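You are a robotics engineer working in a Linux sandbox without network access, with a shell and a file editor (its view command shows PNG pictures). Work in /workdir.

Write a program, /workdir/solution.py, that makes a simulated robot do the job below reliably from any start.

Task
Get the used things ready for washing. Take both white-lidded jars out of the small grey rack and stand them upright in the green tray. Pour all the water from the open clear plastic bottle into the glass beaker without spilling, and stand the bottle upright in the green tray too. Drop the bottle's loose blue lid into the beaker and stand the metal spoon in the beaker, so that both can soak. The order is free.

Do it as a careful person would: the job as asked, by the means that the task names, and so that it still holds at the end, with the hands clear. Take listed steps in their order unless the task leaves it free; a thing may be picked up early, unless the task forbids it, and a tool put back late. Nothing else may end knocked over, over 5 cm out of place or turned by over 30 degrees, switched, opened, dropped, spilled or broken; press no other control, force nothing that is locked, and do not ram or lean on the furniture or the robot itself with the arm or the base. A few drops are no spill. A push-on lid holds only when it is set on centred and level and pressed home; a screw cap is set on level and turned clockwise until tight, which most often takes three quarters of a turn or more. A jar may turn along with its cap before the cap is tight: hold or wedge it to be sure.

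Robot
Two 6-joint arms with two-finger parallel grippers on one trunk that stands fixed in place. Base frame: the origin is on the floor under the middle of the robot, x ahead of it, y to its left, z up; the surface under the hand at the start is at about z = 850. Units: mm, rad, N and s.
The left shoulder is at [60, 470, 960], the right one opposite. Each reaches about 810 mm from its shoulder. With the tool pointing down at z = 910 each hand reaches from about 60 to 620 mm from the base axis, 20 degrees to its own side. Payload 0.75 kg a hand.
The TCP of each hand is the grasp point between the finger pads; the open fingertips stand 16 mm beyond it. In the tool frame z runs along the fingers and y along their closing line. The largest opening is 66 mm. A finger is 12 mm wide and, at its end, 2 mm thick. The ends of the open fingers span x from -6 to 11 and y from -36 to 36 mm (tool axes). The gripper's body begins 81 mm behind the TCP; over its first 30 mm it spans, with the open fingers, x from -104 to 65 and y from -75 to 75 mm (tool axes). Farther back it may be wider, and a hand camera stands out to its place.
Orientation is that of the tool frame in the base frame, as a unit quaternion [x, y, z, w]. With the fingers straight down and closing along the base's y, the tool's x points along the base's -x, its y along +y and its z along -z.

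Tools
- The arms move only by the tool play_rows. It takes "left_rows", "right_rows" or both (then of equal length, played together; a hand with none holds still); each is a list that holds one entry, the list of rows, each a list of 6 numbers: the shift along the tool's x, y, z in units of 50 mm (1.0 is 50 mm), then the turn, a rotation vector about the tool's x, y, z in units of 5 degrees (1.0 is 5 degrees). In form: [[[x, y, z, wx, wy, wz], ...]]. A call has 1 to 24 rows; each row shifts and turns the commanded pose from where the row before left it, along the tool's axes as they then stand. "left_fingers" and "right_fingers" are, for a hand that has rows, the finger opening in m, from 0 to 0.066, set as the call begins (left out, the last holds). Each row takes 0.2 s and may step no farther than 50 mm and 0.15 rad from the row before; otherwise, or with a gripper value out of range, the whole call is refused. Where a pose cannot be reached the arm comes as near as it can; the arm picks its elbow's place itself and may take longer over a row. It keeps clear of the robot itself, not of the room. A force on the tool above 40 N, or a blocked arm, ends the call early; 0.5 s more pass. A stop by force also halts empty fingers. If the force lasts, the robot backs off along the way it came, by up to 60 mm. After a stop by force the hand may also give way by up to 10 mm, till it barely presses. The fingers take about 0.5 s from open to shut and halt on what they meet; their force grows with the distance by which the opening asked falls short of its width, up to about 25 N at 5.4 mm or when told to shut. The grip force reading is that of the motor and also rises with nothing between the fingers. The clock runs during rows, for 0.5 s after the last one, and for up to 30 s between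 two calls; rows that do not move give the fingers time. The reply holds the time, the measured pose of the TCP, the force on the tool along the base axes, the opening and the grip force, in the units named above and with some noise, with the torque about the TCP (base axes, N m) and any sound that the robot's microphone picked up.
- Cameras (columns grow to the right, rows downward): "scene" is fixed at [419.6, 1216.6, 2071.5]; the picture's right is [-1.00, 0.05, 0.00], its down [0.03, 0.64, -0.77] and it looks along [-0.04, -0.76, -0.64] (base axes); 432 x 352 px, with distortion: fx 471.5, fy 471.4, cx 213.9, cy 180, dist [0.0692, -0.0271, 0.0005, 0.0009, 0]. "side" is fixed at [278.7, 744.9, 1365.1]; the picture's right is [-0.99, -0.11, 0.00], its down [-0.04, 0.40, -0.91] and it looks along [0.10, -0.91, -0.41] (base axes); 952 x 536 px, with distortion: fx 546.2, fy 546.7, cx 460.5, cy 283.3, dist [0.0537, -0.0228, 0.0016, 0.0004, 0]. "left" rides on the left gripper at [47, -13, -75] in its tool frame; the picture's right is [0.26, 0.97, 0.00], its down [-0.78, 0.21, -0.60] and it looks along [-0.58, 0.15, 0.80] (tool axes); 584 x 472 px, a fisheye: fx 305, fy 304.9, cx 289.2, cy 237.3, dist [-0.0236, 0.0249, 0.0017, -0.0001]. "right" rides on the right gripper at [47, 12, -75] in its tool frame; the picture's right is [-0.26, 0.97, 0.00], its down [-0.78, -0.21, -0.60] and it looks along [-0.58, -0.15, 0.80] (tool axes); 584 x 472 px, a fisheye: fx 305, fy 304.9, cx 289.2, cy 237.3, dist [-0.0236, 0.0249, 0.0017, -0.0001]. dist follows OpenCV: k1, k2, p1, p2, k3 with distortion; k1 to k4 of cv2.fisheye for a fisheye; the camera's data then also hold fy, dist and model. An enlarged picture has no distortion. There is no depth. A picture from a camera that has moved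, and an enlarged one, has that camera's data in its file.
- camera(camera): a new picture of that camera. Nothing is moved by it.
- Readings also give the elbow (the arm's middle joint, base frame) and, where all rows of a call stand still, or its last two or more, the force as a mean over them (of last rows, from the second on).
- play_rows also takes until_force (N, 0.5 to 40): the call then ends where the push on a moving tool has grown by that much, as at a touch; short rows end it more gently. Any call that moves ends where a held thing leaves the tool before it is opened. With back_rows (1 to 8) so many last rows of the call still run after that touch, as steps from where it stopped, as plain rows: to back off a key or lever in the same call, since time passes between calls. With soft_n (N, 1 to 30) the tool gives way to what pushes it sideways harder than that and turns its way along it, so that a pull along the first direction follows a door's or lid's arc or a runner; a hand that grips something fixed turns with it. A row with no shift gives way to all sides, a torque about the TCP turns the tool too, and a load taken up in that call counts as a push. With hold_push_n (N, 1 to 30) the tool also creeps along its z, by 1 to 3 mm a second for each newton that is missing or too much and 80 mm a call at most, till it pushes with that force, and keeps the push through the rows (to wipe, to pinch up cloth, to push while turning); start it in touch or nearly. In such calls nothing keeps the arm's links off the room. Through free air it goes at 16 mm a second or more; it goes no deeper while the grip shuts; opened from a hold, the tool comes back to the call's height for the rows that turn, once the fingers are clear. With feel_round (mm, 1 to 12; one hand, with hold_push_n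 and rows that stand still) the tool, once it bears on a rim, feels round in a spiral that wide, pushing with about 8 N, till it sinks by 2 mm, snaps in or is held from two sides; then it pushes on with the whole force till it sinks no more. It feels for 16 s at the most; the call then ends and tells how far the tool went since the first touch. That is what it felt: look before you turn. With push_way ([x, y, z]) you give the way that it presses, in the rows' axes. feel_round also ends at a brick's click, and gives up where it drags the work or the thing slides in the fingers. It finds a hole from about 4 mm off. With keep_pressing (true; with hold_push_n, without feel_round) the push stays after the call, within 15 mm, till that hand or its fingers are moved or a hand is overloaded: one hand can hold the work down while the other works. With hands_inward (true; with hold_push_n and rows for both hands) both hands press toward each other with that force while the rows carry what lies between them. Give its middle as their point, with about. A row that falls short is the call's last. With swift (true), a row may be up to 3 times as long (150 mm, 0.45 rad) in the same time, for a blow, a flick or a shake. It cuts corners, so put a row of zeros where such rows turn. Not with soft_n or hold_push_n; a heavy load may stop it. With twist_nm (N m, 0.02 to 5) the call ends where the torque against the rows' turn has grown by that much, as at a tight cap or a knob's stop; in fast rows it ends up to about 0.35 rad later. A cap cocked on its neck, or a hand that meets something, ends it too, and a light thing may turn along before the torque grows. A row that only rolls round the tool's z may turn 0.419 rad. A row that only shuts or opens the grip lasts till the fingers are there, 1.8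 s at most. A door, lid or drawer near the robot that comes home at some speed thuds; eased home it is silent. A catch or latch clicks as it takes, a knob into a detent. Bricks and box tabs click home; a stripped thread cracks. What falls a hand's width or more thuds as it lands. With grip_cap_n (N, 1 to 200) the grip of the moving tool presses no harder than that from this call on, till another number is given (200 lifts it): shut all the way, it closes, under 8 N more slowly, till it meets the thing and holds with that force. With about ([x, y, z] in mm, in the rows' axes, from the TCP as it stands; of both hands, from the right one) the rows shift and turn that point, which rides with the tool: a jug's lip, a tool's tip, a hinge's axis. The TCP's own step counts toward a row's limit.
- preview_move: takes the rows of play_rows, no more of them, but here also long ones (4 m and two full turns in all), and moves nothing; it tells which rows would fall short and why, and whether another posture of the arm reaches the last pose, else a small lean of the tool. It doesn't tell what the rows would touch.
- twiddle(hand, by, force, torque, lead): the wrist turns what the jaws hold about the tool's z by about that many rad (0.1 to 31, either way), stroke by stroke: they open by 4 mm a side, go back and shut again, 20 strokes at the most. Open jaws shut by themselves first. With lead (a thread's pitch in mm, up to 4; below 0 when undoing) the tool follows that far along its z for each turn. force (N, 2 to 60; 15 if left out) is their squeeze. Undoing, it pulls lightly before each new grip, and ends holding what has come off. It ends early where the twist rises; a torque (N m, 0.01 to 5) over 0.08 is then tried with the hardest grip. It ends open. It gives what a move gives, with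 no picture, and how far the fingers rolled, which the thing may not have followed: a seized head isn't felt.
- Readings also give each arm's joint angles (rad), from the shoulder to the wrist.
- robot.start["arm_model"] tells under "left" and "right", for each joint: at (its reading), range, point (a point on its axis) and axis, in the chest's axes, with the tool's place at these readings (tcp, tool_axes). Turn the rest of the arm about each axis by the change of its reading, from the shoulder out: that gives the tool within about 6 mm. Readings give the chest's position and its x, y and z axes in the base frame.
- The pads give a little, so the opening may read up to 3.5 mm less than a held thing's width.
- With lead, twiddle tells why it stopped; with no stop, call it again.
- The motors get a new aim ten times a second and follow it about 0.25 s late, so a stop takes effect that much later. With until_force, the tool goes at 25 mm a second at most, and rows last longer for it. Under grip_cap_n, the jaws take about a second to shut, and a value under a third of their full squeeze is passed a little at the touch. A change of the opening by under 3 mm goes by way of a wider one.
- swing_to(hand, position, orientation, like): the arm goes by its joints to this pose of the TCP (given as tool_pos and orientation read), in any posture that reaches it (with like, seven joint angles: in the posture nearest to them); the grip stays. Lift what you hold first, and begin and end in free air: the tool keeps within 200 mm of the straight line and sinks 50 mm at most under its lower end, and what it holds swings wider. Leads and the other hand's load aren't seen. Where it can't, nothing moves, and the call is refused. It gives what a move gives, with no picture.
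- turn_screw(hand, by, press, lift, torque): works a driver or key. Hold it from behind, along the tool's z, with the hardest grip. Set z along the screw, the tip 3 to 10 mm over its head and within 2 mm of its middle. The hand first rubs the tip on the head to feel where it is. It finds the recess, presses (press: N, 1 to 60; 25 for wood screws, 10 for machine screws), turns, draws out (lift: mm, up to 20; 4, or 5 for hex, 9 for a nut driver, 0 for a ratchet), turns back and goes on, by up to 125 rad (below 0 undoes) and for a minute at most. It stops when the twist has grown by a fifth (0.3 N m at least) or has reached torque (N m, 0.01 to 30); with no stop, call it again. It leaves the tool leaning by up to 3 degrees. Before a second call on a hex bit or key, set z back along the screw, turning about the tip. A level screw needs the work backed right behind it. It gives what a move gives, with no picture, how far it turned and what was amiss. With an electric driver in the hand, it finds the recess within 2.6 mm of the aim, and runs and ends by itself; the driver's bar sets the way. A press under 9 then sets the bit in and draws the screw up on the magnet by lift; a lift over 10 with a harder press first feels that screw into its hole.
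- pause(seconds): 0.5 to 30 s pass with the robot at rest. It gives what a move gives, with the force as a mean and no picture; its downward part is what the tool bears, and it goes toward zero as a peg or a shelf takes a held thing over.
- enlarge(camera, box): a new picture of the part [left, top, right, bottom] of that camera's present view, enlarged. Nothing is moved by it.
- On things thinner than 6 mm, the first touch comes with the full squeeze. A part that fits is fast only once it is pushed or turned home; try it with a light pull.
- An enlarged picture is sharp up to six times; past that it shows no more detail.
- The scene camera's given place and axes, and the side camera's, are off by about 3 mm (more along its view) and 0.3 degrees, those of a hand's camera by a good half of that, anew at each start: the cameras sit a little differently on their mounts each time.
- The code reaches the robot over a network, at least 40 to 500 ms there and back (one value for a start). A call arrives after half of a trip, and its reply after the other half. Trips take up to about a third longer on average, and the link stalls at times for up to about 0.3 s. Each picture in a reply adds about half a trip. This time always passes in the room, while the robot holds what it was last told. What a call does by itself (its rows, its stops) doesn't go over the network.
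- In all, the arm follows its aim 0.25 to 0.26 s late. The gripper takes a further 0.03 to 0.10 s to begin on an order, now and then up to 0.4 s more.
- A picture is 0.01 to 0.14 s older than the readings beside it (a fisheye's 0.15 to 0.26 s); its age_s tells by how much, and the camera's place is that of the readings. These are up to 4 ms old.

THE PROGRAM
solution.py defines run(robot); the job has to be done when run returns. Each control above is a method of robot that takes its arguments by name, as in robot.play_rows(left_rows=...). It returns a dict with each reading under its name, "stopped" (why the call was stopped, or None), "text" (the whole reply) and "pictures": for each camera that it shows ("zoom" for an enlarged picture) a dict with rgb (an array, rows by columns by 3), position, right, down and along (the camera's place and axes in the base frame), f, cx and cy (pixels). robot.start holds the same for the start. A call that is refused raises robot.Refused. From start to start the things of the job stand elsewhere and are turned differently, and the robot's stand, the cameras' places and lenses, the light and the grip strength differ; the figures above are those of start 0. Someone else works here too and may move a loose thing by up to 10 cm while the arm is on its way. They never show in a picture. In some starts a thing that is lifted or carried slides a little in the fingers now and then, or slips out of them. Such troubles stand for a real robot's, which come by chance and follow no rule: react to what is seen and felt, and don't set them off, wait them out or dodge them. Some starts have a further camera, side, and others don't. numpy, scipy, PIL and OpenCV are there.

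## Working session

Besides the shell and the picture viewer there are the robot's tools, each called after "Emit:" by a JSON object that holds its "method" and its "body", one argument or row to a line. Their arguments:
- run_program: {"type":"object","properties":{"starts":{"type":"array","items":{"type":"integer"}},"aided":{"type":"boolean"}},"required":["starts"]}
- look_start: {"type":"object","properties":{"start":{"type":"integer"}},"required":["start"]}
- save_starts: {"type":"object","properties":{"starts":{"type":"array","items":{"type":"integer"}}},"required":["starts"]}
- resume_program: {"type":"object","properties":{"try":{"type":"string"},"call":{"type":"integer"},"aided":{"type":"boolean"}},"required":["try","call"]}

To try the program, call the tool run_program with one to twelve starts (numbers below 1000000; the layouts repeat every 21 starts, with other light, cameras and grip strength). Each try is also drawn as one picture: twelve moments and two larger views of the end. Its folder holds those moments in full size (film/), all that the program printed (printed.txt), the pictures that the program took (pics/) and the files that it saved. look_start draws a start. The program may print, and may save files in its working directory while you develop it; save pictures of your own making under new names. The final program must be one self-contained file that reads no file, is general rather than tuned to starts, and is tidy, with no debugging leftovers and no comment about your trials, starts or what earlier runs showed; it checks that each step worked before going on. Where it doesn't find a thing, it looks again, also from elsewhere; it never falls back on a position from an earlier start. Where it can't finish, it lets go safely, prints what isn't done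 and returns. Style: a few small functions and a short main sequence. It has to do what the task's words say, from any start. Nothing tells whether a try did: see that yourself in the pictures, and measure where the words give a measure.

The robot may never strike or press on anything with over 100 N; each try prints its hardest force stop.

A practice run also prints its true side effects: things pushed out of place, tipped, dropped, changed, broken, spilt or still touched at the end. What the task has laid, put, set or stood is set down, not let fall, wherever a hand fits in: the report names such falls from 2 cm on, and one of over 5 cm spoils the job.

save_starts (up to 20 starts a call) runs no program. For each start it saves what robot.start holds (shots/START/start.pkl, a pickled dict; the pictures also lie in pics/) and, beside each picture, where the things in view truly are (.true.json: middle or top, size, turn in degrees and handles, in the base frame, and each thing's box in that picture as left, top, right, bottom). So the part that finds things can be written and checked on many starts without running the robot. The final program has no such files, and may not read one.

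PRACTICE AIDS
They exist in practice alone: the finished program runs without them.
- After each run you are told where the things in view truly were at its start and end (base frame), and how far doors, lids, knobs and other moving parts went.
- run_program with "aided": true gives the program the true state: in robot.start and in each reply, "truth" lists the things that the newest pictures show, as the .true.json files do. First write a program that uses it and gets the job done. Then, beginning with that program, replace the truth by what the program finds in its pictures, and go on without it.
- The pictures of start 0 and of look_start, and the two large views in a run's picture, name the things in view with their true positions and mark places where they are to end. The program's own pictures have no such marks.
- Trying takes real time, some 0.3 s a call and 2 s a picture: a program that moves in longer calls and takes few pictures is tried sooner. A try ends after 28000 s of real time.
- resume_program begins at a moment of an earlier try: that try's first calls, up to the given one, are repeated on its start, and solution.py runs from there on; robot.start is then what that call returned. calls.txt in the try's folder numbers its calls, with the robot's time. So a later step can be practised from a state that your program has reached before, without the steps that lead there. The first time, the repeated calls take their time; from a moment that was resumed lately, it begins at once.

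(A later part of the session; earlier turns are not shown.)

```bash
cd /workdir; mkdir -p dev; cat > dev/truth.py <<'E'
import json,glob,pickle,numpy as np
NAMES=['rinse water bottle','lab beaker','jar tray','slurry jar','sample jar','water bottle lid','powder spoon']
def truth(s):
    d={}
    for f in glob.glob(f'/workdir/shots/{s}/pics/*.true.json'):
        for t in json.load(open(f))['things']:
            d.setdefault(t['name'],t)
    return d
def start(s): return pickle.load(open(f'/workdir/shots/{s}/start.pkl','rb'))
E
cd dev; python3 -c "
from truth import *
allnames=set()
for s in range(40):
    d=truth(s); st=start(s); allnames|=set(d)
    print(s, ' | '.join((f\"{n.split()[-1][:4]} {[int(v) for v in d[n].get('centre',d[n].get('top'))]} {int(d[n]['yaw'])}\" if n in d else n+' none') for n in NAMES))
print(allnames)
for s in range(40):
    d=truth(s); st=start(s)
    print(s, [ [int(v) for v in d[n]['size']] for n in NAMES if n in d], st['left_tool_pos'], st['right_tool_pos'], st['pictures']['scene']['position'], st['pictures'].get('side',{}).get('position'), d.get('emergency stop button',{}).get('centre'))
"
```

```text
0 bott [480, -71, 897] -87 | beak [351, 21, 897] 116 | tray [608, 80, 854] -100 | jar [401, 280, 878] -90 | jar [401, 200, 878] -50 | lid [320, 140, 855] -90 | spoo [295, -204, 857] -78
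1 bott [538, -228, 897] -179 | beak [407, 11, 897] 14 | tray [563, -72, 854] -79 | jar [451, 230, 878] -90 | jar [451, 150, 878] -50 | lid [370, 90, 855] -90 | spoo [384, -237, 857] 124
2 bott [536, -131, 897] 82 | beak [456, 89, 897] -51 | tray [630, 159, 854] -96 | jar [401, 280, 878] -90 | jar [401, 200, 878] -50 | lid [320, 140, 855] -90 | spoo [347, -215, 857] 75
3 bott [570, -86, 897] -106 | beak [377, -59, 897] -11 | tray [590, 134, 854] 96 | jar [401, 230, 878] -90 | jar [401, 150, 878] -50 | lid [320, 90, 855] -90 | spoo [342, -347, 857] -172
4 bott [525, -202, 897] -112 | beak [310, -52, 897] 94 | tray [596, 31, 854] -104 | jar [401, 180, 878] -90 | jar [401, 100, 878] -50 | lid [320, 40, 855] -90 | spoo [301, -184, 857] -62
5 bott [587, -97, 897] 133 | beak [444, -51, 897] -49 | tray [597, 67, 854] -97 | jar [401, 230, 878] -90 | jar [401, 150, 878] -50 | lid [320, 90, 855] -90 | spoo [399, -274, 857] 14
6 bott [614, -185, 897] 137 | beak [321, -55, 897] -180 | tray [599, 15, 854] -103 | jar [401, 230, 878] -90 | jar [401, 150, 878] -50 | lid [320, 90, 855] -90 | spoo [338, -234, 857] 43
7 bott [478, -314, 897] 67 | beak [367, -110, 897] 47 | tray [578, -70, 854] -3 | jar [401, 180, 878] -90 | jar [401, 100, 878] -50 | lid [320, 40, 855] -90 | spoo [405, -346, 857] 84
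8 bott [519, -196, 897] -148 | beak [272, -65, 897] 180 | tray [590, 86, 854] 96 | jar [401, 180, 878] -90 | jar [401, 100, 878] -50 | lid [320, 40, 855] -90 | spoo [355, -237, 857] -131
9 bott [519, -69, 897] -91 | beak [340, 45, 897] 116 | tray [591, 145, 854] -80 | jar [401, 280, 878] -90 | jar [401, 200, 878] -50 | lid [320, 140, 855] -90 | spoo [358, -301, 857] 7
10 bott [558, -234, 897] 165 | beak [379, -139, 897] 163 | tray [555, 20, 854] -95 | jar [401, 180, 878] -90 | jar [401, 100, 878] -50 | lid [320, 40, 855] -90 | spoo [294, -275, 857] 75
11 bott [553, -326, 897] -172 | beak [361, -128, 897] -75 | tray [553, -159, 854] -103 | jar [401, 130, 878] -90 | jar [401, 50, 878] -50 | lid [320, -10, 855] -90 | spoo [419, -456, 857] -172
12 bott [586, -283, 897] 5 | beak [459, -90, 897] -93 | tray [589, 115, 854] -61 | jar [401, 180, 878] -90 | jar [401, 100, 878] -50 | lid [320, 40, 855] -90 | spoo [329, -413, 857] -36
13 bott [507, -163, 897] 24 | beak [428, -21, 897] 41 | tray [607, -8, 854] 87 | jar [401, 230, 878] -90 | jar [401, 150, 878] -50 | lid [320, 90, 855] -90 | spoo [308, -261, 857] 87
14 bott [546, -258, 897] 57 | beak [348, -85, 897] 171 | tray [631, 103, 854] 81 | jar [401, 180, 878] -90 | jar [401, 100, 878] -50 | lid [320, 40, 855] -90 | spoo [381, -378, 857] 53
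15 bott [534, -113, 897] 91 | beak [434, 87, 897] 76 | tray [618, 112, 854] -81 | jar [401, 280, 878] -90 | jar [401, 200, 878] -50 | lid [320, 140, 855] -90 | spoo [344, -127, 857] 148
16 bott [477, -257, 897] -162 | beak [309, -32, 897] -86 | tray [588, 46, 854] -77 | jar [401, 180, 878] -90 | jar [401, 100, 878] -50 | lid [320, 40, 855] -90 | spoo [343, -297, 857] 49
17 bott [571, -199, 897] -150 | beak [356, -137, 897] 34 | tray [639, -49, 854] 177 | jar [451, 180, 878] -90 | jar [451, 100, 878] -50 | lid [370, 40, 855] -90 | spoo [433, -332, 857] 138
18 bott [557, -177, 897] -56 | beak [321, 34, 897] 178 | tray [602, 75, 854] -67 | jar [401, 280, 878] -90 | jar [401, 200, 878] -50 | lid [320, 140, 855] -90 | spoo [358, -268, 857] 115
19 bott [573, -222, 897] -76 | beak [388, -16, 897] 139 | tray [609, -51, 854] 127 | jar [401, 230, 878] -90 | jar [401, 150, 878] -50 | lid [320, 90, 855] -90 | spoo [331, -155, 857] 121
20 bott [578, -272, 897] 105 | beak [345, -91, 897] -21 | tray [565, -40, 854] -84 | jar [401, 180, 878] -90 | jar [401, 100, 878] -50 | lid [320, 40, 855] -90 | spoo [435, -227, 857] -96
21 bott [480, -71, 897] -87 | beak [351, 21, 897] 116 | tray [608, 80, 854] -100 | jar [401, 280, 878] -90 | jar [401, 200, 878] -50 | lid [320, 140, 855] -90 | spoo [295, -204, 857] -78
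22 bott [538, -228, 897] -179 | beak [407, 11, 897] 14 | tray [563, -72, 854] -79 | jar [451, 230, 878] -90 | jar [451, 150, 878] -50 | lid [370, 90, 855] -90 | spoo [384, -237, 857] 124
23 bott [536, -131, 897] 82 | beak [456, 89, 897] -51 | tray [630, 159, 854] -96 | jar [401, 280, 878] -90 | jar [401, 200, 878] -50 | lid [320, 140, 855] -90 | spoo [347, -215, 857] 75
24 bott [570, -86, 897] -106 | beak [377, -59, 897] -11 | tray [590, 134, 854] 96 | jar [401, 230, 878] -90 | jar [401, 150, 878] -50 | lid [320, 90, 855] -90 | spoo [342, -347, 857] -172
25 bott [525, -202, 897] -112 | beak [310, -52, 897] 94 | tray [596, 31, 854] -105 | jar [401, 180, 878] -90 | jar [401, 100, 878] -50 | lid [320, 40, 855] -90 | spoo [301, -184, 857] -62
26 bott [587, -97, 897] 133 | beak [444, -51, 897] -49 | tray [597, 67, 854] -97 | jar [401, 230, 878] -90 | jar [401, 150, 878] -50 | lid [320, 90, 855] -90 | spoo [399, -274, 857] 14
27 bott [614, -185, 897] 137 | beak [321, -55, 897] -180 | tray [599, 15, 854] -103 | jar [401, 230, 878] -90 | jar [401, 150, 878] -50 | lid [320, 90, 855] -90 | spoo [338, -234, 857] 44
28 bott [478, -314, 897] 67 | beak [367, -110, 897] 47 | tray [578, -70, 854] -3 | jar [401, 180, 878] -90 | jar [401, 100, 878] -50 | lid [320, 40, 855] -90 | spoo [405, -346, 857] 84
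29 bott [519, -196, 897] -148 | beak [272, -65, 897] 180 | tray [590, 86, 854] 96 | jar [401, 180, 878] -90 | jar [401, 100, 878] -50 | lid [320, 40, 855] -90 | spoo [355, -237, 857] -131
30 bott [519, -69, 897] -91 | beak [340, 45, 897] 116 | tray [591, 145, 854] -80 | jar [401, 280, 878] -90 | jar [401, 200, 878] -50 | lid [320, 140, 855] -90 | spoo [358, -301, 857] 7
31 bott [558, -234, 897] 165 | beak [379, -139, 897] 163 | tray [555, 20, 854] -95 | jar [401, 180, 878] -90 | jar [401, 100, 878] -50 | lid [320, 40, 855] -90 | spoo [294, -275, 857] 75
32 bott [553, -326, 897] -172 | beak [361, -128, 897] -75 | tray [553, -159, 854] -103 | jar [401, 130, 878] -90 | jar [401, 50, 878] -50 | lid [320, -10, 855] -90 | spoo [419, -456, 857] -172
33 bott [586, -283, 897] 5 | beak [459, -90, 897] -93 | tray [589, 115, 854] -61 | jar [401, 180, 878] -90 | jar [401, 100, 878] -50 | lid [320, 40, 855] -90 | spoo [329, -413, 857] -36
34 bott [507, -163, 897] 24 | beak [428, -21, 897] 41 | tray [607, -8, 854] 87 | jar [401, 230, 878] -90 | jar [401, 150, 878] -50 | lid [320, 90, 855] -90 | spoo [308, -261, 857] 87
35 bott [546, -258, 897] 57 | beak [348, -85, 897] 171 | tray [631, 103, 854] 81 | jar [401, 180, 878] -90 | jar [401, 100, 878] -50 | lid [320, 40, 855] -90 | spoo [381, -378, 857] 53
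36 bott [534, -113, 897] 91 | beak [434, 87, 897] 76 | tray [618, 112, 854] -81 | jar [401, 280, 878] -90 | jar [401, 200, 878] -50 | lid [320, 140, 855] -90 | spoo [344, -127, 857] 148
37 bott [477, -257, 897] -162 | beak [309, -32, 897] -85 | tray [588, 46, 854] -77 | jar [401, 180, 878] -90 | jar [401, 100, 878] -50 | lid [320, 40, 855] -90 | spoo [343, -297, 857] 49
38 bott [571, -199, 897] -150 | beak [356, -137, 897] 34 | tray [639, -49, 854] 177 | jar [451, 180, 878] -90 | jar [451, 100, 878] -50 | lid [370, 40, 855] -90 | spoo [433, -332, 857] 138
39 bott [557, -177, 897] -56 | beak [321, 34, 897] 178 | tray [602, 75, 854] -67 | jar [401, 280, 878] -90 | jar [401, 200, 878] -50 | lid [320, 140, 855] -90 | spoo [358, -268, 857] 115
{'jar lid', 'lab beaker', 'grit pot', 'cell power switch', 'mixer cup', 'lab balance side door', 'emergency stop button', 'mixer hood', 'powder spoon', 'jar tray', 'ball pot', 'crucible', 'next button', 'mixer time dial', 'transfer rack', 'jar mixer', 'water bottle lid', 'slurry jar', 'lab balance tare button', 'mixer start button', 'ethanol dispenser', 'rinse water bottle', 'back button', 'sample jar', 'cell light switch', 'ethanol pump'}
0 [[51, 51, 94], [75, 71, 95], [196, 126], [33, 33, 48], [33, 33, 48], [38, 38, 11], [140, 29, 14]] [252.5, 142.8, 1191.9] [300.7, -470.0, 1158.2] [ 419.6 1216.6 2071.5] [ 278.7  744.9 1365.1] [580.0, -440.0, 1093.0]
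1 [[51, 51, 94], [75, 71, 95], [196, 126], [33, 33, 48], [33, 33, 48], [38, 38, 11], [140, 29, 14]] [301.0, 470.3, 1187.6] [260.9, -127.1, 1191.7] [ 706.  -831.9 1887.1] [ -57.3  842.7 1313.6] None
2 [[51, 51, 94], [75, 71, 95], [196, 126], [33, 33, 48], [33, 33, 48], [38, 38, 11], [140, 29, 14]] [288.6, 205.5, 1192.4] [300.5, -470.2, 1158.1] [ 570.6 -651.  1784.8] [ 418.4  752.4 1437.1] [580.0, -440.0, 1093.0]
3 [[51, 51, 94], [75, 71, 95], [196, 126], [33, 33, 48], [33, 33, 48], [38, 38, 11], [140, 29, 14]] [300.7, 470.3, 1190.0] [264.7, -119.2, 1191.6] [ 631.2  629.8 1801.4] [  -61.5 -1130.5  1444.6] None
4 [[51, 51, 94], [75, 71, 95], [196, 126], [33, 33, 48], [33, 33, 48], [38, 38, 11], [140, 29, 14]] [300.5, 469.8, 1157.7] [300.3, -470.4, 1158.0] [-167.7 -511.6 1661. ] [ 521.6  865.2 1403.5] [580.0, -540.0, 1093.0]
5 [[51, 51, 94], [75, 71, 95], [196, 126], [33, 33, 48], [33, 33, 48], [38, 38, 11], [140, 29, 14]] [254.9, 139.0, 1191.8] [262.3, -125.2, 1192.0] [ 496.5 -717.4 1551.6] [ 405.  1099.9 1455.5] None
6 [[51, 51, 94], [75, 71, 95], [196, 126], [33, 33, 48], [33, 33, 48], [38, 38, 11], [140, 29, 14]] [258.3, 132.1, 1192.0] [256.9, -655.8, 1184.8] [ 364.6  869.7 1814. ] [  51.  1025.3 1326.5] [580.0, -490.0, 1093.0]
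7 [[51, 51, 94], [75, 71, 95], [196, 126], [33, 33, 48], [33, 33, 48], [38, 38, 11], [140, 29, 14]] [300.8, 469.6, 1190.1] [276.1, -222.6, 1192.4] [  58.5  638.8 1752.6] [-358.  -526.  1344.5] None
8 [[51, 51, 94], [75, 71, 95], [196, 126], [33, 33, 48], [33, 33, 48], [38, 38, 11], [140, 29, 14]] [264.5, 120.3, 1191.6] [302.0, -185.4, 1191.9] [ 515.2  579.3 1642.5] [ 523.5 -876.2 1215.6] None
9 [[51, 51, 94], [75, 71, 95], [196, 126], [33, 33, 48], [33, 33, 48], [38, 38, 11], [140, 29, 14]] [250.1, 147.4, 1192.3] [301.0, -470.1, 1158.6] [ 447.1  718.8 2033.7] [-270.6  421.1 1442.9] [580.0, -440.0, 1093.0]
10 [[51, 51, 94], [75, 71, 95], [196, 126], [33, 33, 48], [33, 33, 48], [38, 38, 11], [140, 29, 14]] [300.5, 469.6, 1190.9] [251.1, -145.3, 1192.2] [ 470.3  706.4 1739.9] [  50.3  923.5 1247.6] None
11 [[51, 51, 94], [75, 71, 95], [196, 126], [33, 33, 48], [33, 33, 48], [38, 38, 11], [140, 29, 14]] [301.1, 469.6, 1188.7] [312.3, -315.0, 1193.0] [ 629.9 -614.  1833.2] [ 238.8 -962.2 1333.8] [580.0, -590.0, 1093.0]
12 [[51, 51, 94], [75, 71, 95], [196, 126], [33, 33, 48], [33, 33, 48], [38, 38, 11], [140, 29, 14]] [300.9, 470.1, 1189.8] [290.5, -203.1, 1192.9] [  295.7 -1017.7  1931.6] [  49.7 -899.1 1243.8] None
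13 [[51, 51, 94], [75, 71, 95], [196, 126], [33, 33, 48], [33, 33, 48], [38, 38, 11], [140, 29, 14]] [301.0, 470.2, 1189.3] [260.5, -129.1, 1192.1] [  74.3  527.2 1830.1] [ 359.8 -799.8 1378.9] None
14 [[51, 51, 94], [75, 71, 95], [196, 126], [33, 33, 48], [33, 33, 48], [38, 38, 11], [140, 29, 14]] [300.4, 469.6, 1186.7] [258.5, -132.1, 1191.7] [ 296.3 -897.  2036.4] [ 210.9  939.  1299.4] None
15 [[51, 51, 94], [75, 71, 95], [196, 126], [33, 33, 48], [33, 33, 48], [38, 38, 11], [140, 29, 14]] [302.0, 186.7, 1192.4] [300.5, -470.2, 1158.3] [ 423.8 -689.1 1732.8] [ 179.9  745.  1291.3] [580.0, -440.0, 1093.0]
16 [[51, 51, 94], [75, 71, 95], [196, 126], [33, 33, 48], [33, 33, 48], [38, 38, 11], [140, 29, 14]] [300.8, 470.2, 1187.6] [257.4, -134.3, 1191.9] [ 347.5 -679.3 1657.6] [ 624.7  909.7 1340.1] None
17 [[51, 51, 94], [75, 71, 95], [196, 126], [33, 33, 48], [33, 33, 48], [38, 38, 11], [140, 29, 14]] [301.0, 470.0, 1189.2] [230.1, -679.9, 1185.5] [ 260.1  680.8 1796.9] [-169.  -977.7 1251.5] [630.0, -540.0, 1093.0]
18 [[51, 51, 94], [75, 71, 95], [196, 126], [33, 33, 48], [33, 33, 48], [38, 38, 11], [140, 29, 14]] [260.5, 128.6, 1192.3] [300.6, -469.7, 1158.1] [  37.7 -517.3 1780.5] [ 265.8  738.2 1373.8] [580.0, -440.0, 1093.0]
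19 [[51, 51, 94], [75, 71, 95], [196, 126], [33, 33, 48], [33, 33, 48], [38, 38, 11], [140, 29, 14]] [254.4, 140.5, 1191.6] [300.8, -470.0, 1158.2] [ 498.3 -609.8 1800.2] [ -222.3 -1115.7  1410.2] [580.0, -490.0, 1093.0]
20 [[51, 51, 94], [75, 71, 95], [196, 126], [33, 33, 48], [33, 33, 48], [38, 38, 11], [140, 29, 14]] [300.8, 470.0, 1189.0] [233.8, -677.3, 1184.5] [ 272.6  496.  1946.7] [ 558.2  890.5 1338.5] [580.0, -540.0, 1093.0]
21 [[51, 51, 94], [75, 71, 95], [196, 126], [33, 33, 48], [33, 33, 48], [38, 38, 11], [140, 29, 14]] [290.7, 203.0, 1192.6] [300.6, -469.9, 1158.6] [  47.8 -577.4 1752.6] [-309.2  412.3 1347.8] [580.0, -440.0, 1093.0]
22 [[51, 51, 94], [75, 71, 95], [196, 126], [33, 33, 48], [33, 33, 48], [38, 38, 11], [140, 29, 14]] [300.5, 470.1, 1157.9] [300.5, -469.5, 1158.0] [ 693.   978.9 1861.5] [ -64.9 -806.5 1238.4] [630.0, -490.0, 1093.0]
23 [[51, 51, 94], [75, 71, 95], [196, 126], [33, 33, 48], [33, 33, 48], [38, 38, 11], [140, 29, 14]] [254.8, 139.1, 1192.3] [300.5, -470.0, 1158.3] [ 480.9 -840.3 1596.8] [ 378.4  779.3 1363.2] [580.0, -440.0, 1093.0]
24 [[51, 51, 94], [75, 71, 95], [196, 126], [33, 33, 48], [33, 33, 48], [38, 38, 11], [140, 29, 14]] [263.7, 120.9, 1192.3] [300.4, -470.2, 1158.0] [ 590.3  355.7 1831.6] [ 502.4  767.4 1236.3] [580.0, -490.0, 1093.0]
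25 [[51, 51, 94], [75, 71, 95], [196, 126], [33, 33, 48], [33, 33, 48], [38, 38, 11], [140, 29, 14]] [301.1, 469.7, 1189.1] [253.2, -141.0, 1191.8] [ 310.6  687.9 1763.4] [-242.5 -510.6 1253.4] None
26 [[51, 51, 94], [75, 71, 95], [196, 126], [33, 33, 48], [33, 33, 48], [38, 38, 11], [140, 29, 14]] [262.7, 124.6, 1191.5] [300.5, -470.2, 1158.5] [ -68.6 -555.2 1680.4] [ 244.   720.3 1256.5] [580.0, -490.0, 1093.0]
27 [[51, 51, 94], [75, 71, 95], [196, 126], [33, 33, 48], [33, 33, 48], [38, 38, 11], [140, 29, 14]] [300.2, 469.7, 1158.1] [300.2, -470.1, 1158.5] [-152.2  632.1 2078.5] [ -62.  -796.  1298.6] [580.0, -490.0, 1093.0]
28 [[51, 51, 94], [75, 71, 95], [196, 126], [33, 33, 48], [33, 33, 48], [38, 38, 11], [140, 29, 14]] [300.7, 469.8, 1189.6] [256.0, -136.6, 1191.7] [ 471.7  571.  1871.8] [ 464.4 -856.7 1440. ] None
29 [[51, 51, 94], [75, 71, 95], [196, 126], [33, 33, 48], [33, 33, 48], [38, 38, 11], [140, 29, 14]] [300.5, 470.2, 1158.2] [300.6, -470.6, 1158.3] [ 173.   632.4 1750.3] [  394.6 -1641.1  1426.9] [580.0, -540.0, 1093.0]
30 [[51, 51, 94], [75, 71, 95], [196, 126], [33, 33, 48], [33, 33, 48], [38, 38, 11], [140, 29, 14]] [251.3, 145.7, 1192.8] [300.8, -470.3, 1158.6] [ 298.7  489.  1768.9] [-572.3  642.1 1433.5] [580.0, -440.0, 1093.0]
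31 [[51, 51, 94], [75, 71, 95], [196, 126], [33, 33, 48], [33, 33, 48], [38, 38, 11], [140, 29, 14]] [300.5, 469.7, 1190.8] [255.3, -137.7, 1191.9] [ 535.9  587.9 1824.4] [ 246.2 -835.  1271.7] None
32 [[51, 51, 94], [75, 71, 95], [196, 126], [33, 33, 48], [33, 33, 48], [38, 38, 11], [140, 29, 14]] [300.9, 469.9, 1187.4] [281.1, -215.7, 1192.3] [ 481.3 1015.8 1966.7] [  116.  -1215.5  1626.4] None
33 [[51, 51, 94], [75, 71, 95], [196, 126], [33, 33, 48], [33, 33, 48], [38, 38, 11], [140, 29, 14]] [300.9, 470.3, 1189.7] [286.9, -208.1, 1193.0] [   75.8 -1098.2  1760.7] [  18.3  846.  1411.2] None
34 [[51, 51, 94], [75, 71, 95], [196, 126], [33, 33, 48], [33, 33, 48], [38, 38, 11], [140, 29, 14]] [300.6, 470.2, 1157.8] [300.5, -470.3, 1158.2] [ -36.9 -459.4 1794.3] [ 405.   884.7 1374.7] [580.0, -490.0, 1093.0]
35 [[51, 51, 94], [75, 71, 95], [196, 126], [33, 33, 48], [33, 33, 48], [38, 38, 11], [140, 29, 14]] [300.4, 469.7, 1187.2] [257.0, -134.9, 1192.0] [ 415.2 -774.3 1648.1] [-506.8 -925.7 1288.3] None
36 [[51, 51, 94], [75, 71, 95], [196, 126], [33, 33, 48], [33, 33, 48], [38, 38, 11], [140, 29, 14]] [252.9, 142.5, 1192.3] [300.3, -470.4, 1158.6] [ 352.8  640.4 1587.5] [ 478.  -945.6 1252.1] [580.0, -440.0, 1093.0]
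37 [[51, 51, 94], [75, 71, 95], [196, 126], [33, 33, 48], [33, 33, 48], [38, 38, 11], [140, 29, 14]] [300.6, 470.5, 1187.7] [302.4, -184.6, 1192.0] [ 494.7  641.4 1800. ] [-339.3 -507.7 1302. ] None
38 [[51, 51, 94], [75, 71, 95], [196, 126], [33, 33, 48], [33, 33, 48], [38, 38, 11], [140, 29, 14]] [301.0, 469.7, 1188.7] [292.4, -200.6, 1192.0] [  49.1  574.5 1775.6] [ 223.5 -803.8 1462.8] None
39 [[51, 51, 94], [75, 71, 95], [196, 126], [33, 33, 48], [33, 33, 48], [38, 38, 11], [140, 29, 14]] [298.5, 191.5, 1192.3] [300.8, -469.8, 1158.4] [  72.  -517.7 1796.6] [ 426.5  772.8 1272.8] [580.0, -440.0, 1093.0]
```

```bash
cd /workdir/dev; cat > sheet.py <<'E'
import sys,cv2,numpy as np
from truth import *
def sheet(imgs,cols,path,size=None):
    out=[]
    for im in imgs:
        if size: im=cv2.resize(im,size,interpolation=cv2.INTER_AREA)
        out.append(im)
    h=max(i.shape[0] for i in out); w=max(i.shape[1] for i in out)
    rows=(len(out)+cols-1)//cols
    S=np.zeros((rows*h,cols*w,3),np.uint8)
    for k,i in enumerate(out):
        S[k//cols*h:k//cols*h+i.shape[0],k%cols*w:k%cols*w+i.shape[1]]=i
    cv2.imwrite(path,S[:,:,::-1])
if __name__=='__main__':
    cam=sys.argv[1]; ss=[int(a) for a in sys.argv[3:]]
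    ims=[]
    for s in ss:
        im=start(s)['pictures'][cam]['rgb'].copy(); cv2.putText(im,str(s),(5,20),0,0.7,(255,0,0),2); ims.append(im)
    sheet(ims,int(sys.argv[2]),'/workdir/dev/out.png')
E
python3 sheet.py scene 4 1 2 3 4 5 6 7 8 9 10 11 12; python3 -c "
from truth import *
for s in range(0,40,3):
    st=start(s)
    print(s,[(c,p['rgb'].shape,p['f'],p['cx'],p['cy']) for c,p in st['pictures'].items()])
"
```

```text
0 [('scene', (352, 432, 3), 471.5, 213.9, 180.0), ('right', (472, 584, 3), 305.0, 289.2, 237.3), ('left', (472, 584, 3), 305.0, 289.2, 237.3), ('side', (536, 952, 3), 546.2, 460.5, 283.3)]
3 [('scene', (352, 432, 3), 424.0, 213.9, 180.0), ('right', (472, 584, 3), 305.0, 289.2, 237.3), ('left', (472, 584, 3), 305.0, 289.2, 237.3), ('side', (536, 952, 3), 746.2, 460.5, 283.3)]
6 [('scene', (352, 432, 3), 459.3, 213.9, 180.0), ('right', (472, 584, 3), 305.0, 289.2, 237.3), ('left', (472, 584, 3), 305.0, 289.2, 237.3), ('side', (536, 952, 3), 746.2, 460.5, 283.3)]
9 [('scene', (352, 432, 3), 461.0, 213.9, 180.0), ('right', (472, 584, 3), 305.0, 289.2, 237.3), ('left', (472, 584, 3), 305.0, 289.2, 237.3), ('side', (536, 952, 3), 687.9, 460.5, 283.3)]
12 [('scene', (352, 432, 3), 424.2, 213.9, 180.0), ('right', (472, 584, 3), 305.0, 289.2, 237.3), ('left', (472, 584, 3), 305.0, 289.2, 237.3), ('side', (536, 952, 3), 570.5, 460.5, 283.3)]
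15 [('scene', (352, 432, 3), 471.5, 213.9, 180.0), ('right', (472, 584, 3), 305.0, 289.2, 237.3), ('left', (472, 584, 3), 305.0, 289.2, 237.3), ('side', (536, 952, 3), 552.0, 460.5, 283.3)]
18 [('scene', (352, 432, 3), 389.5, 213.9, 180.0), ('right', (472, 584, 3), 305.0, 289.2, 237.3), ('left', (472, 584, 3), 305.0, 289.2, 237.3), ('side', (536, 952, 3), 542.3, 460.5, 283.3)]
21 [('scene', (352, 432, 3), 376.2, 213.9, 180.0), ('right', (472, 584, 3), 305.0, 289.2, 237.3), ('left', (472, 584, 3), 305.0, 289.2, 237.3), ('side', (536, 952, 3), 664.0, 460.5, 283.3)]
24 [('scene', (352, 432, 3), 351.4, 213.9, 180.0), ('right', (472, 584, 3), 305.0, 289.2, 237.3), ('left', (472, 584, 3), 305.0, 289.2, 237.3), ('side', (536, 952, 3), 546.1, 460.5, 283.3)]
27 [('scene', (352, 432, 3), 471.5, 213.9, 180.0), ('right', (472, 584, 3), 305.0, 289.2, 237.3), ('left', (472, 584, 3), 305.0, 289.2, 237.3), ('side', (536, 952, 3), 746.2, 460.5, 283.3)]
30 [('scene', (352, 432, 3), 329.8, 213.9, 180.0), ('right', (472, 584, 3), 305.0, 289.2, 237.3), ('left', (472, 584, 3), 305.0, 289.2, 237.3), ('side', (536, 952, 3), 746.2, 460.5, 283.3)]
33 [('scene', (352, 432, 3), 471.5, 213.9, 180.0), ('right', (472, 584, 3), 305.0, 289.2, 237.3), ('left', (472, 584, 3), 305.0, 289.2, 237.3), ('side', (536, 952, 3), 736.0, 460.5, 283.3)]
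36 [('scene', (352, 432, 3), 389.0, 213.9, 180.0), ('right', (472, 584, 3), 305.0, 289.2, 237.3), ('left', (472, 584, 3), 305.0, 289.2, 237.3), ('side', (536, 952, 3), 746.2, 460.5, 283.3)]
39 [('scene', (352, 432, 3), 351.2, 213.9, 180.0), ('right', (472, 584, 3), 305.0, 289.2, 237.3), ('left', (472, 584, 3), 305.0, 289.2, 237.3), ('side', (536, 952, 3), 606.8, 460.5, 283.3)]
```

View /workdir/dev/out.png

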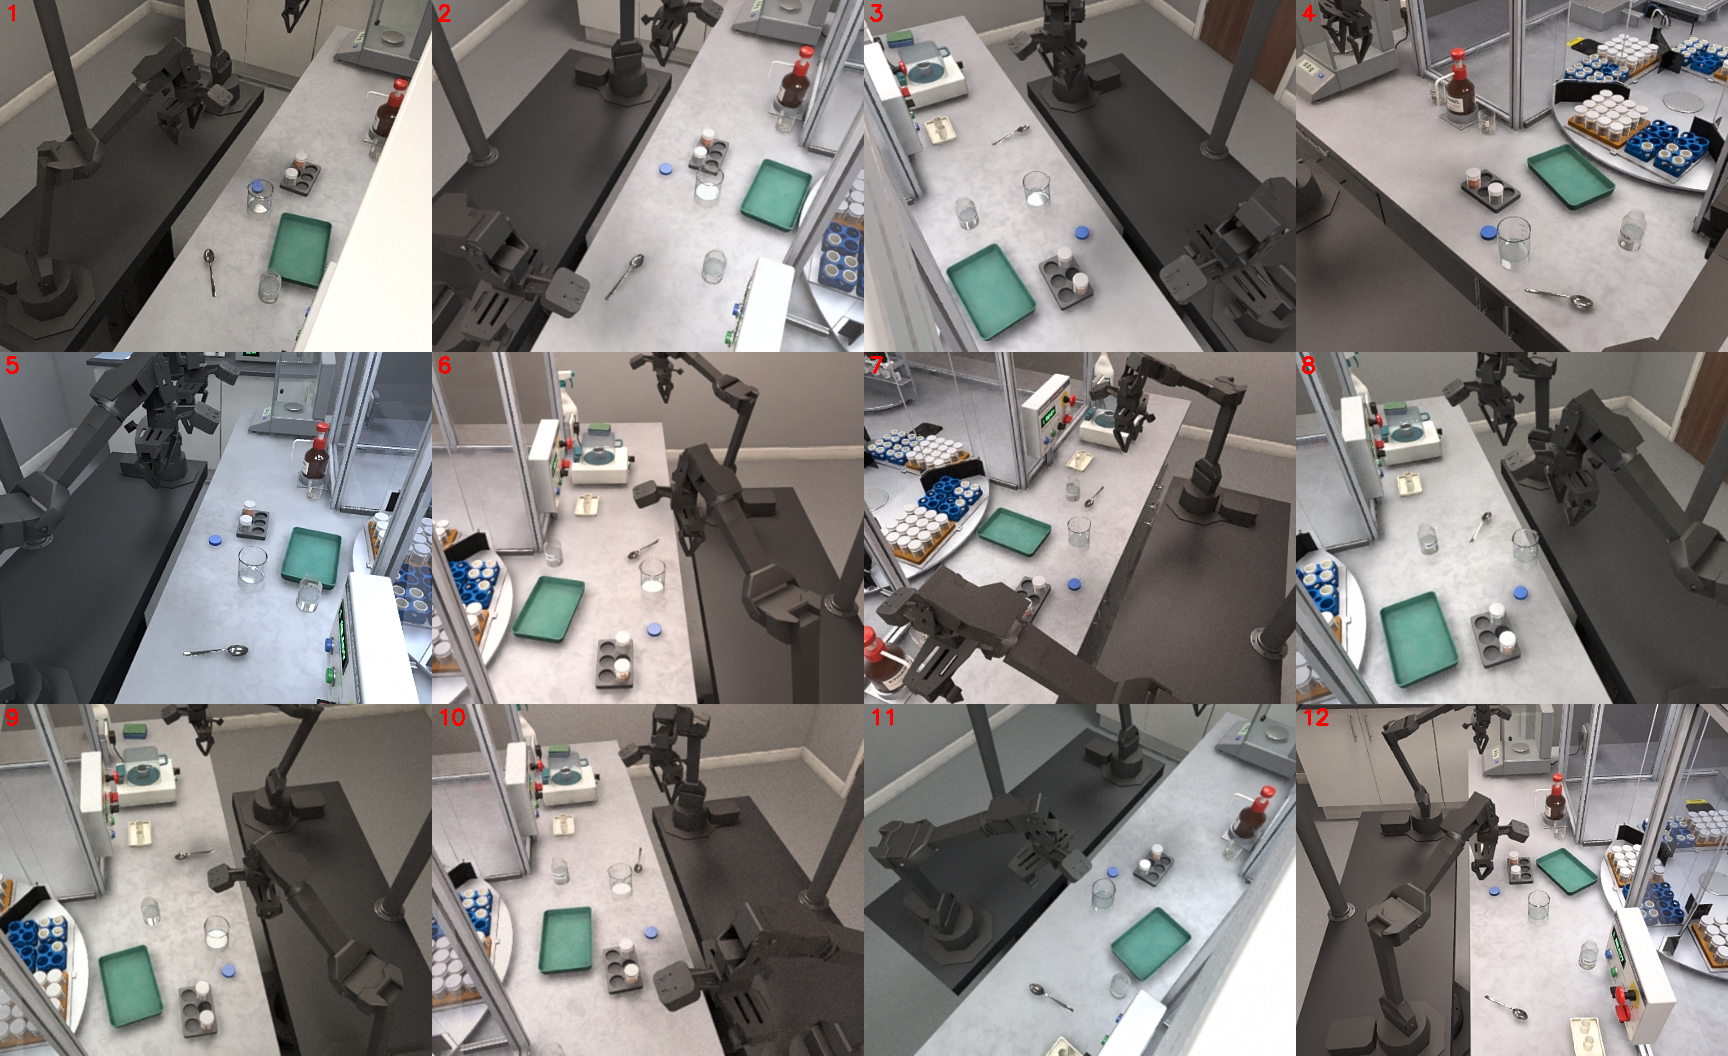

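```bash
cd /workdir/dev; python3 sheet.py side 2 1 4 7 9 11 17; cp out.png o1.png; python3 - <<'E'
from sheet import *
ims=[]
for s in [1,5,8,11,17,19]:
    for c in ['left','right']:
        im=start(s)['pictures'][c]['rgb'].copy(); cv2.putText(im,str(s)+c,(5,20),0,0.7,(255,0,0),2); ims.append(im)
sheet(ims,4,'o2.png',(488,394))
E
```

```text
(no output)
```

View /workdir/dev/o1.png

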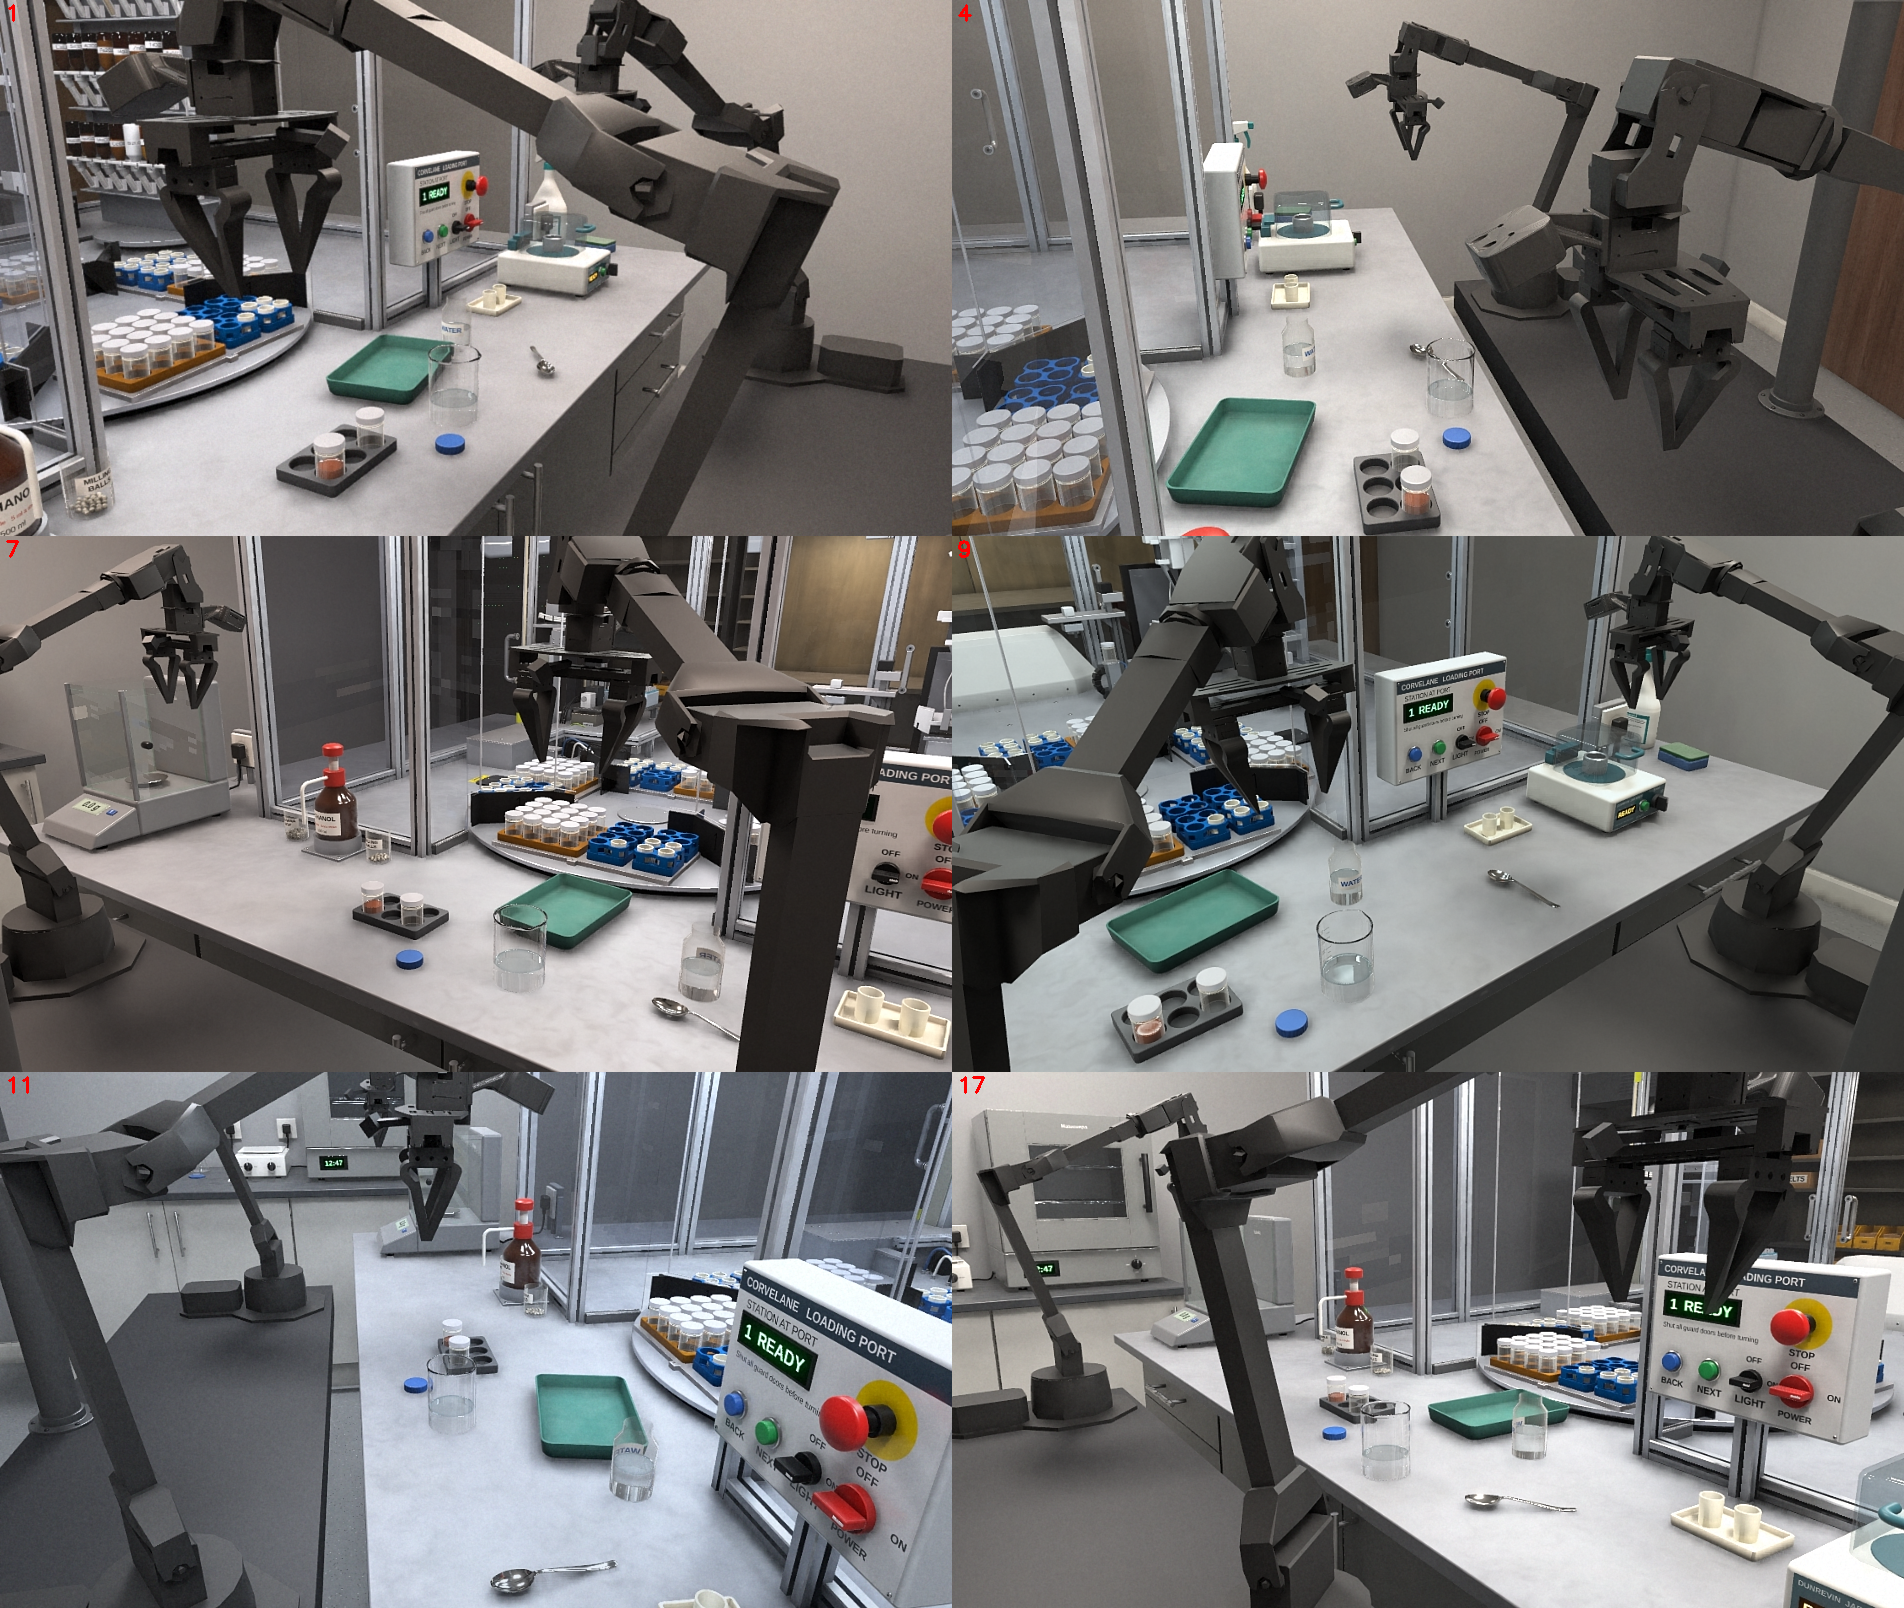

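View /workdir/dev/o2.png

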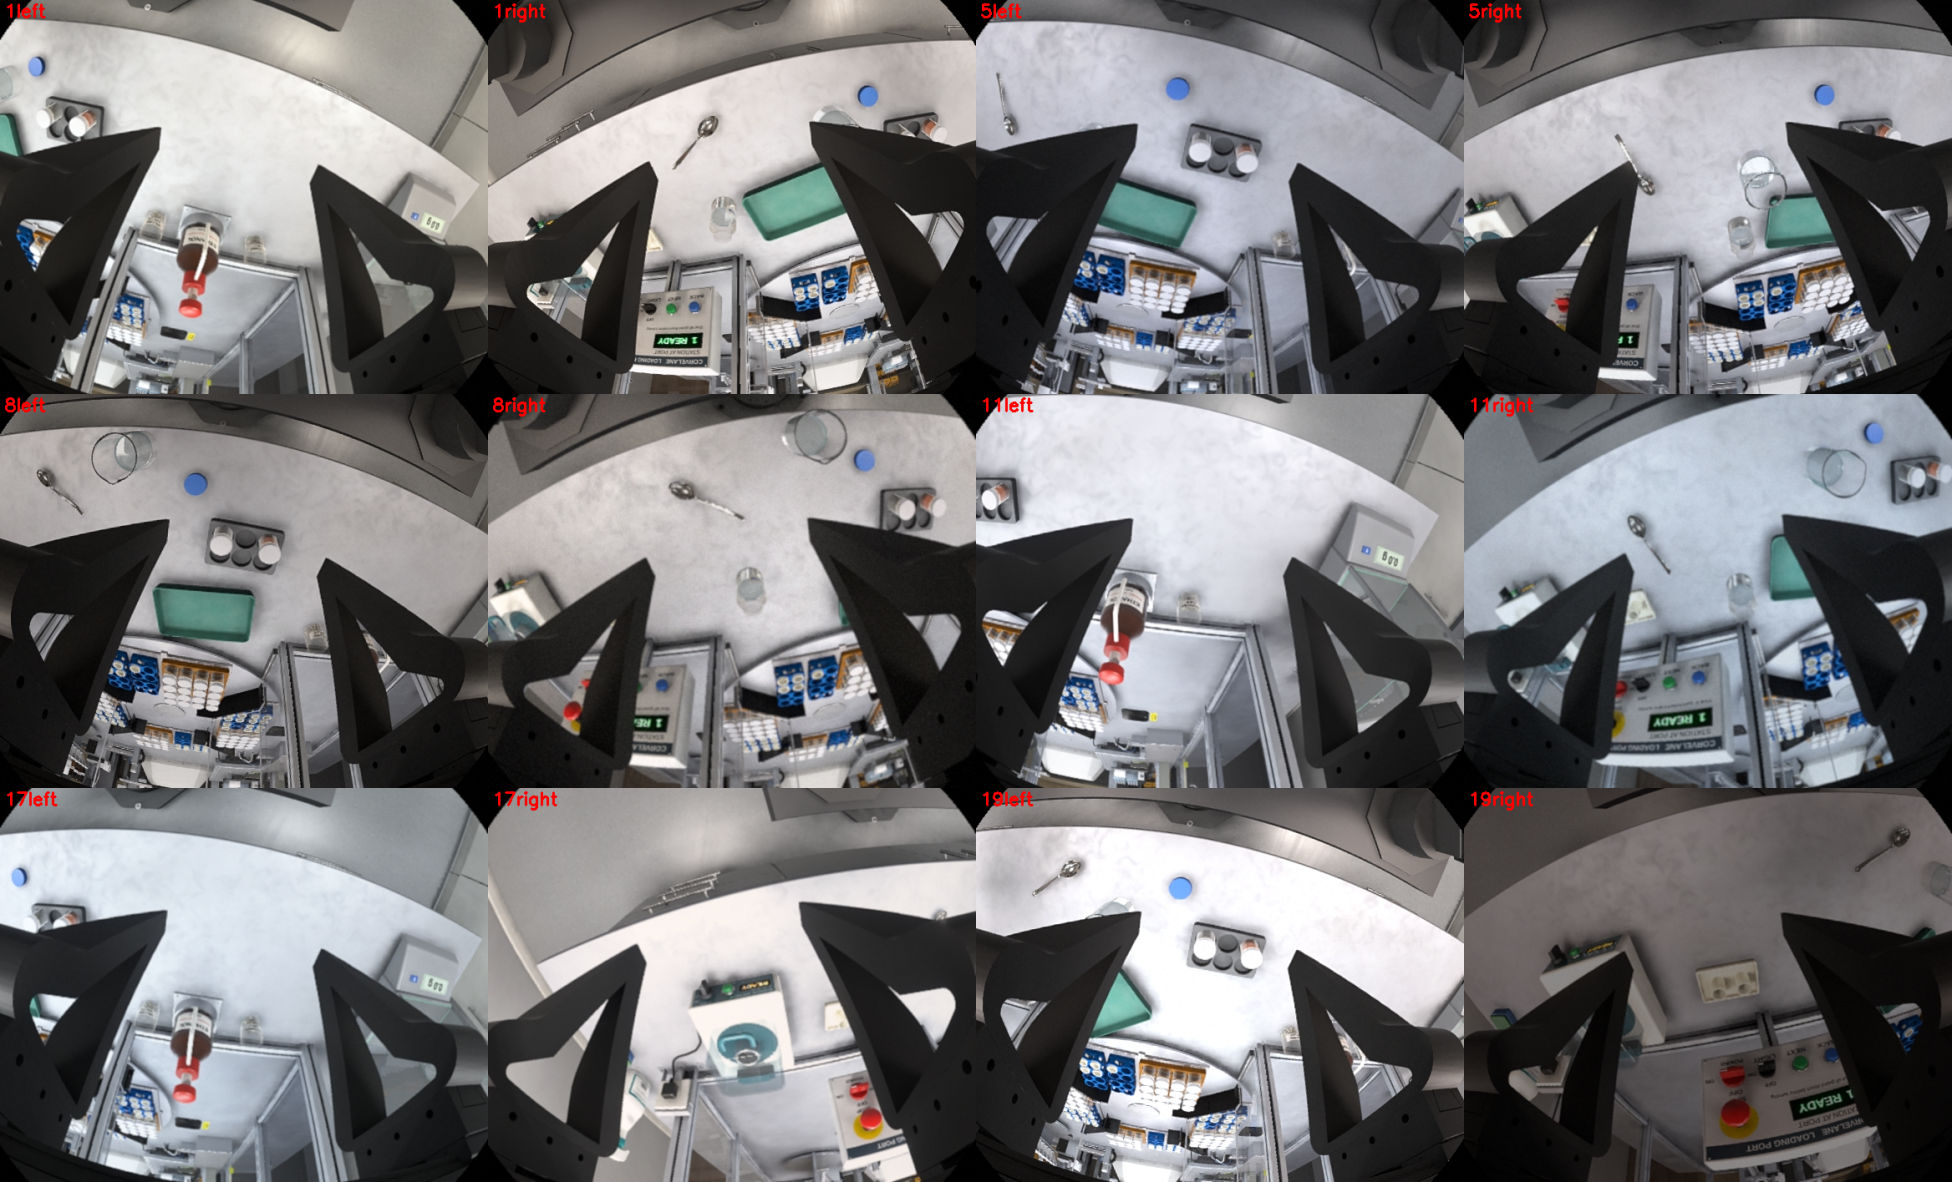

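```bash
cd /workdir; cat > solution.py <<'E'
import time, pickle, numpy as np
from scipy.spatial.transform import Rotation as Rot
LOG=[]
def call(robot,name,**k):
    t=time.time(); r=getattr(robot,name)(**k)
    print('##',name,{a:b for a,b in k.items() if 'rows' not in a},'real %.1f'%(time.time()-t),list(r.get('pictures',{})),r.get('stopped'),r.get('t'))
    LOG.append((name,k,r)); return r
def proj(c,P):
    d=np.array(P)-c['position']; return c['cx']+c['f']*(d@c['right'])/(d@c['along']), c['cy']+c['f']*(d@c['down'])/(d@c['along'])
def run(robot):
    print(dir(robot)); print(robot.start.keys())
    tr={t['name']:t for t in robot.start['truth']}
    for cam in ['scene','side']:
        c=robot.start['pictures'][cam]
        for n in ['rinse water bottle','lab beaker']:
            u,v=proj(c,tr[n]['centre']); h=36 if cam=='scene' else 70
            r=call(robot,'enlarge',camera=cam,box=[int(u-h),int(v-h),int(u+h),int(v+h)])
    print(r['text']); print({k:(v if k!='rgb' else v.shape) for k,v in r['pictures']['zoom'].items()})
    r=call(robot,'enlarge',camera='scene',box=[100,150,300,320])
    print({k:(v if k!='rgb' else v.shape) for k,v in r['pictures']['zoom'].items()})
    r=call(robot,'play_rows',right_rows=[[[0,0,0,0,0,0]]*2]); print(r['text']); print(r.keys())
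    for i in range(3):
        r=call(robot,'play_rows',right_rows=[[[0,0,0,0,0,0]]*2]); print(r['right_tool_pos'],r['right_orientation'])
    r=call(robot,'play_rows',right_rows=[[[-0.3,0.8,0,0,0,0]]*6]); print(r['right_tool_pos'],r['right_orientation'],r['right_contact_force'])
    for i in range(2):
        r=call(robot,'play_rows',right_rows=[[[0,0,0,0,0,0]]*2]); print(r['right_tool_pos'],r['right_orientation'],r['right_contact_force'])
    for i in range(4):
        r=call(robot,'play_rows',right_rows=[[[0,0,0.1,0,0,0]]]); print(r['right_tool_pos'],r['right_orientation'],r['right_contact_force'])
    for i in range(4):
        r=call(robot,'play_rows',right_rows=[[[0,0,-0.1,0,0,0]]]); print(r['right_tool_pos'],r['right_orientation'],r['right_contact_force'])
    r=call(robot,'preview_move',right_rows=[[[-8,0,0,0,0,0]]]); print(r['text']); print(r.keys())
    r=call(robot,'camera',camera='right'); print(r['text']); print(r.keys())
    r=call(robot,'enlarge',camera='right',box=[200,100,400,300])
    print({k:(v if k!='rgb' else v.shape) for k,v in r['pictures']['zoom'].items()})
    r=call(robot,'swing_to',hand='right',position=[350,-250,1100],orientation=[0,1,0,0]); print(r['text'])
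    r=call(robot,'pause',seconds=1); print(r['text'])
    pickle.dump(LOG,open('log.pkl','wb'))
E
```

```text
(no output)
```

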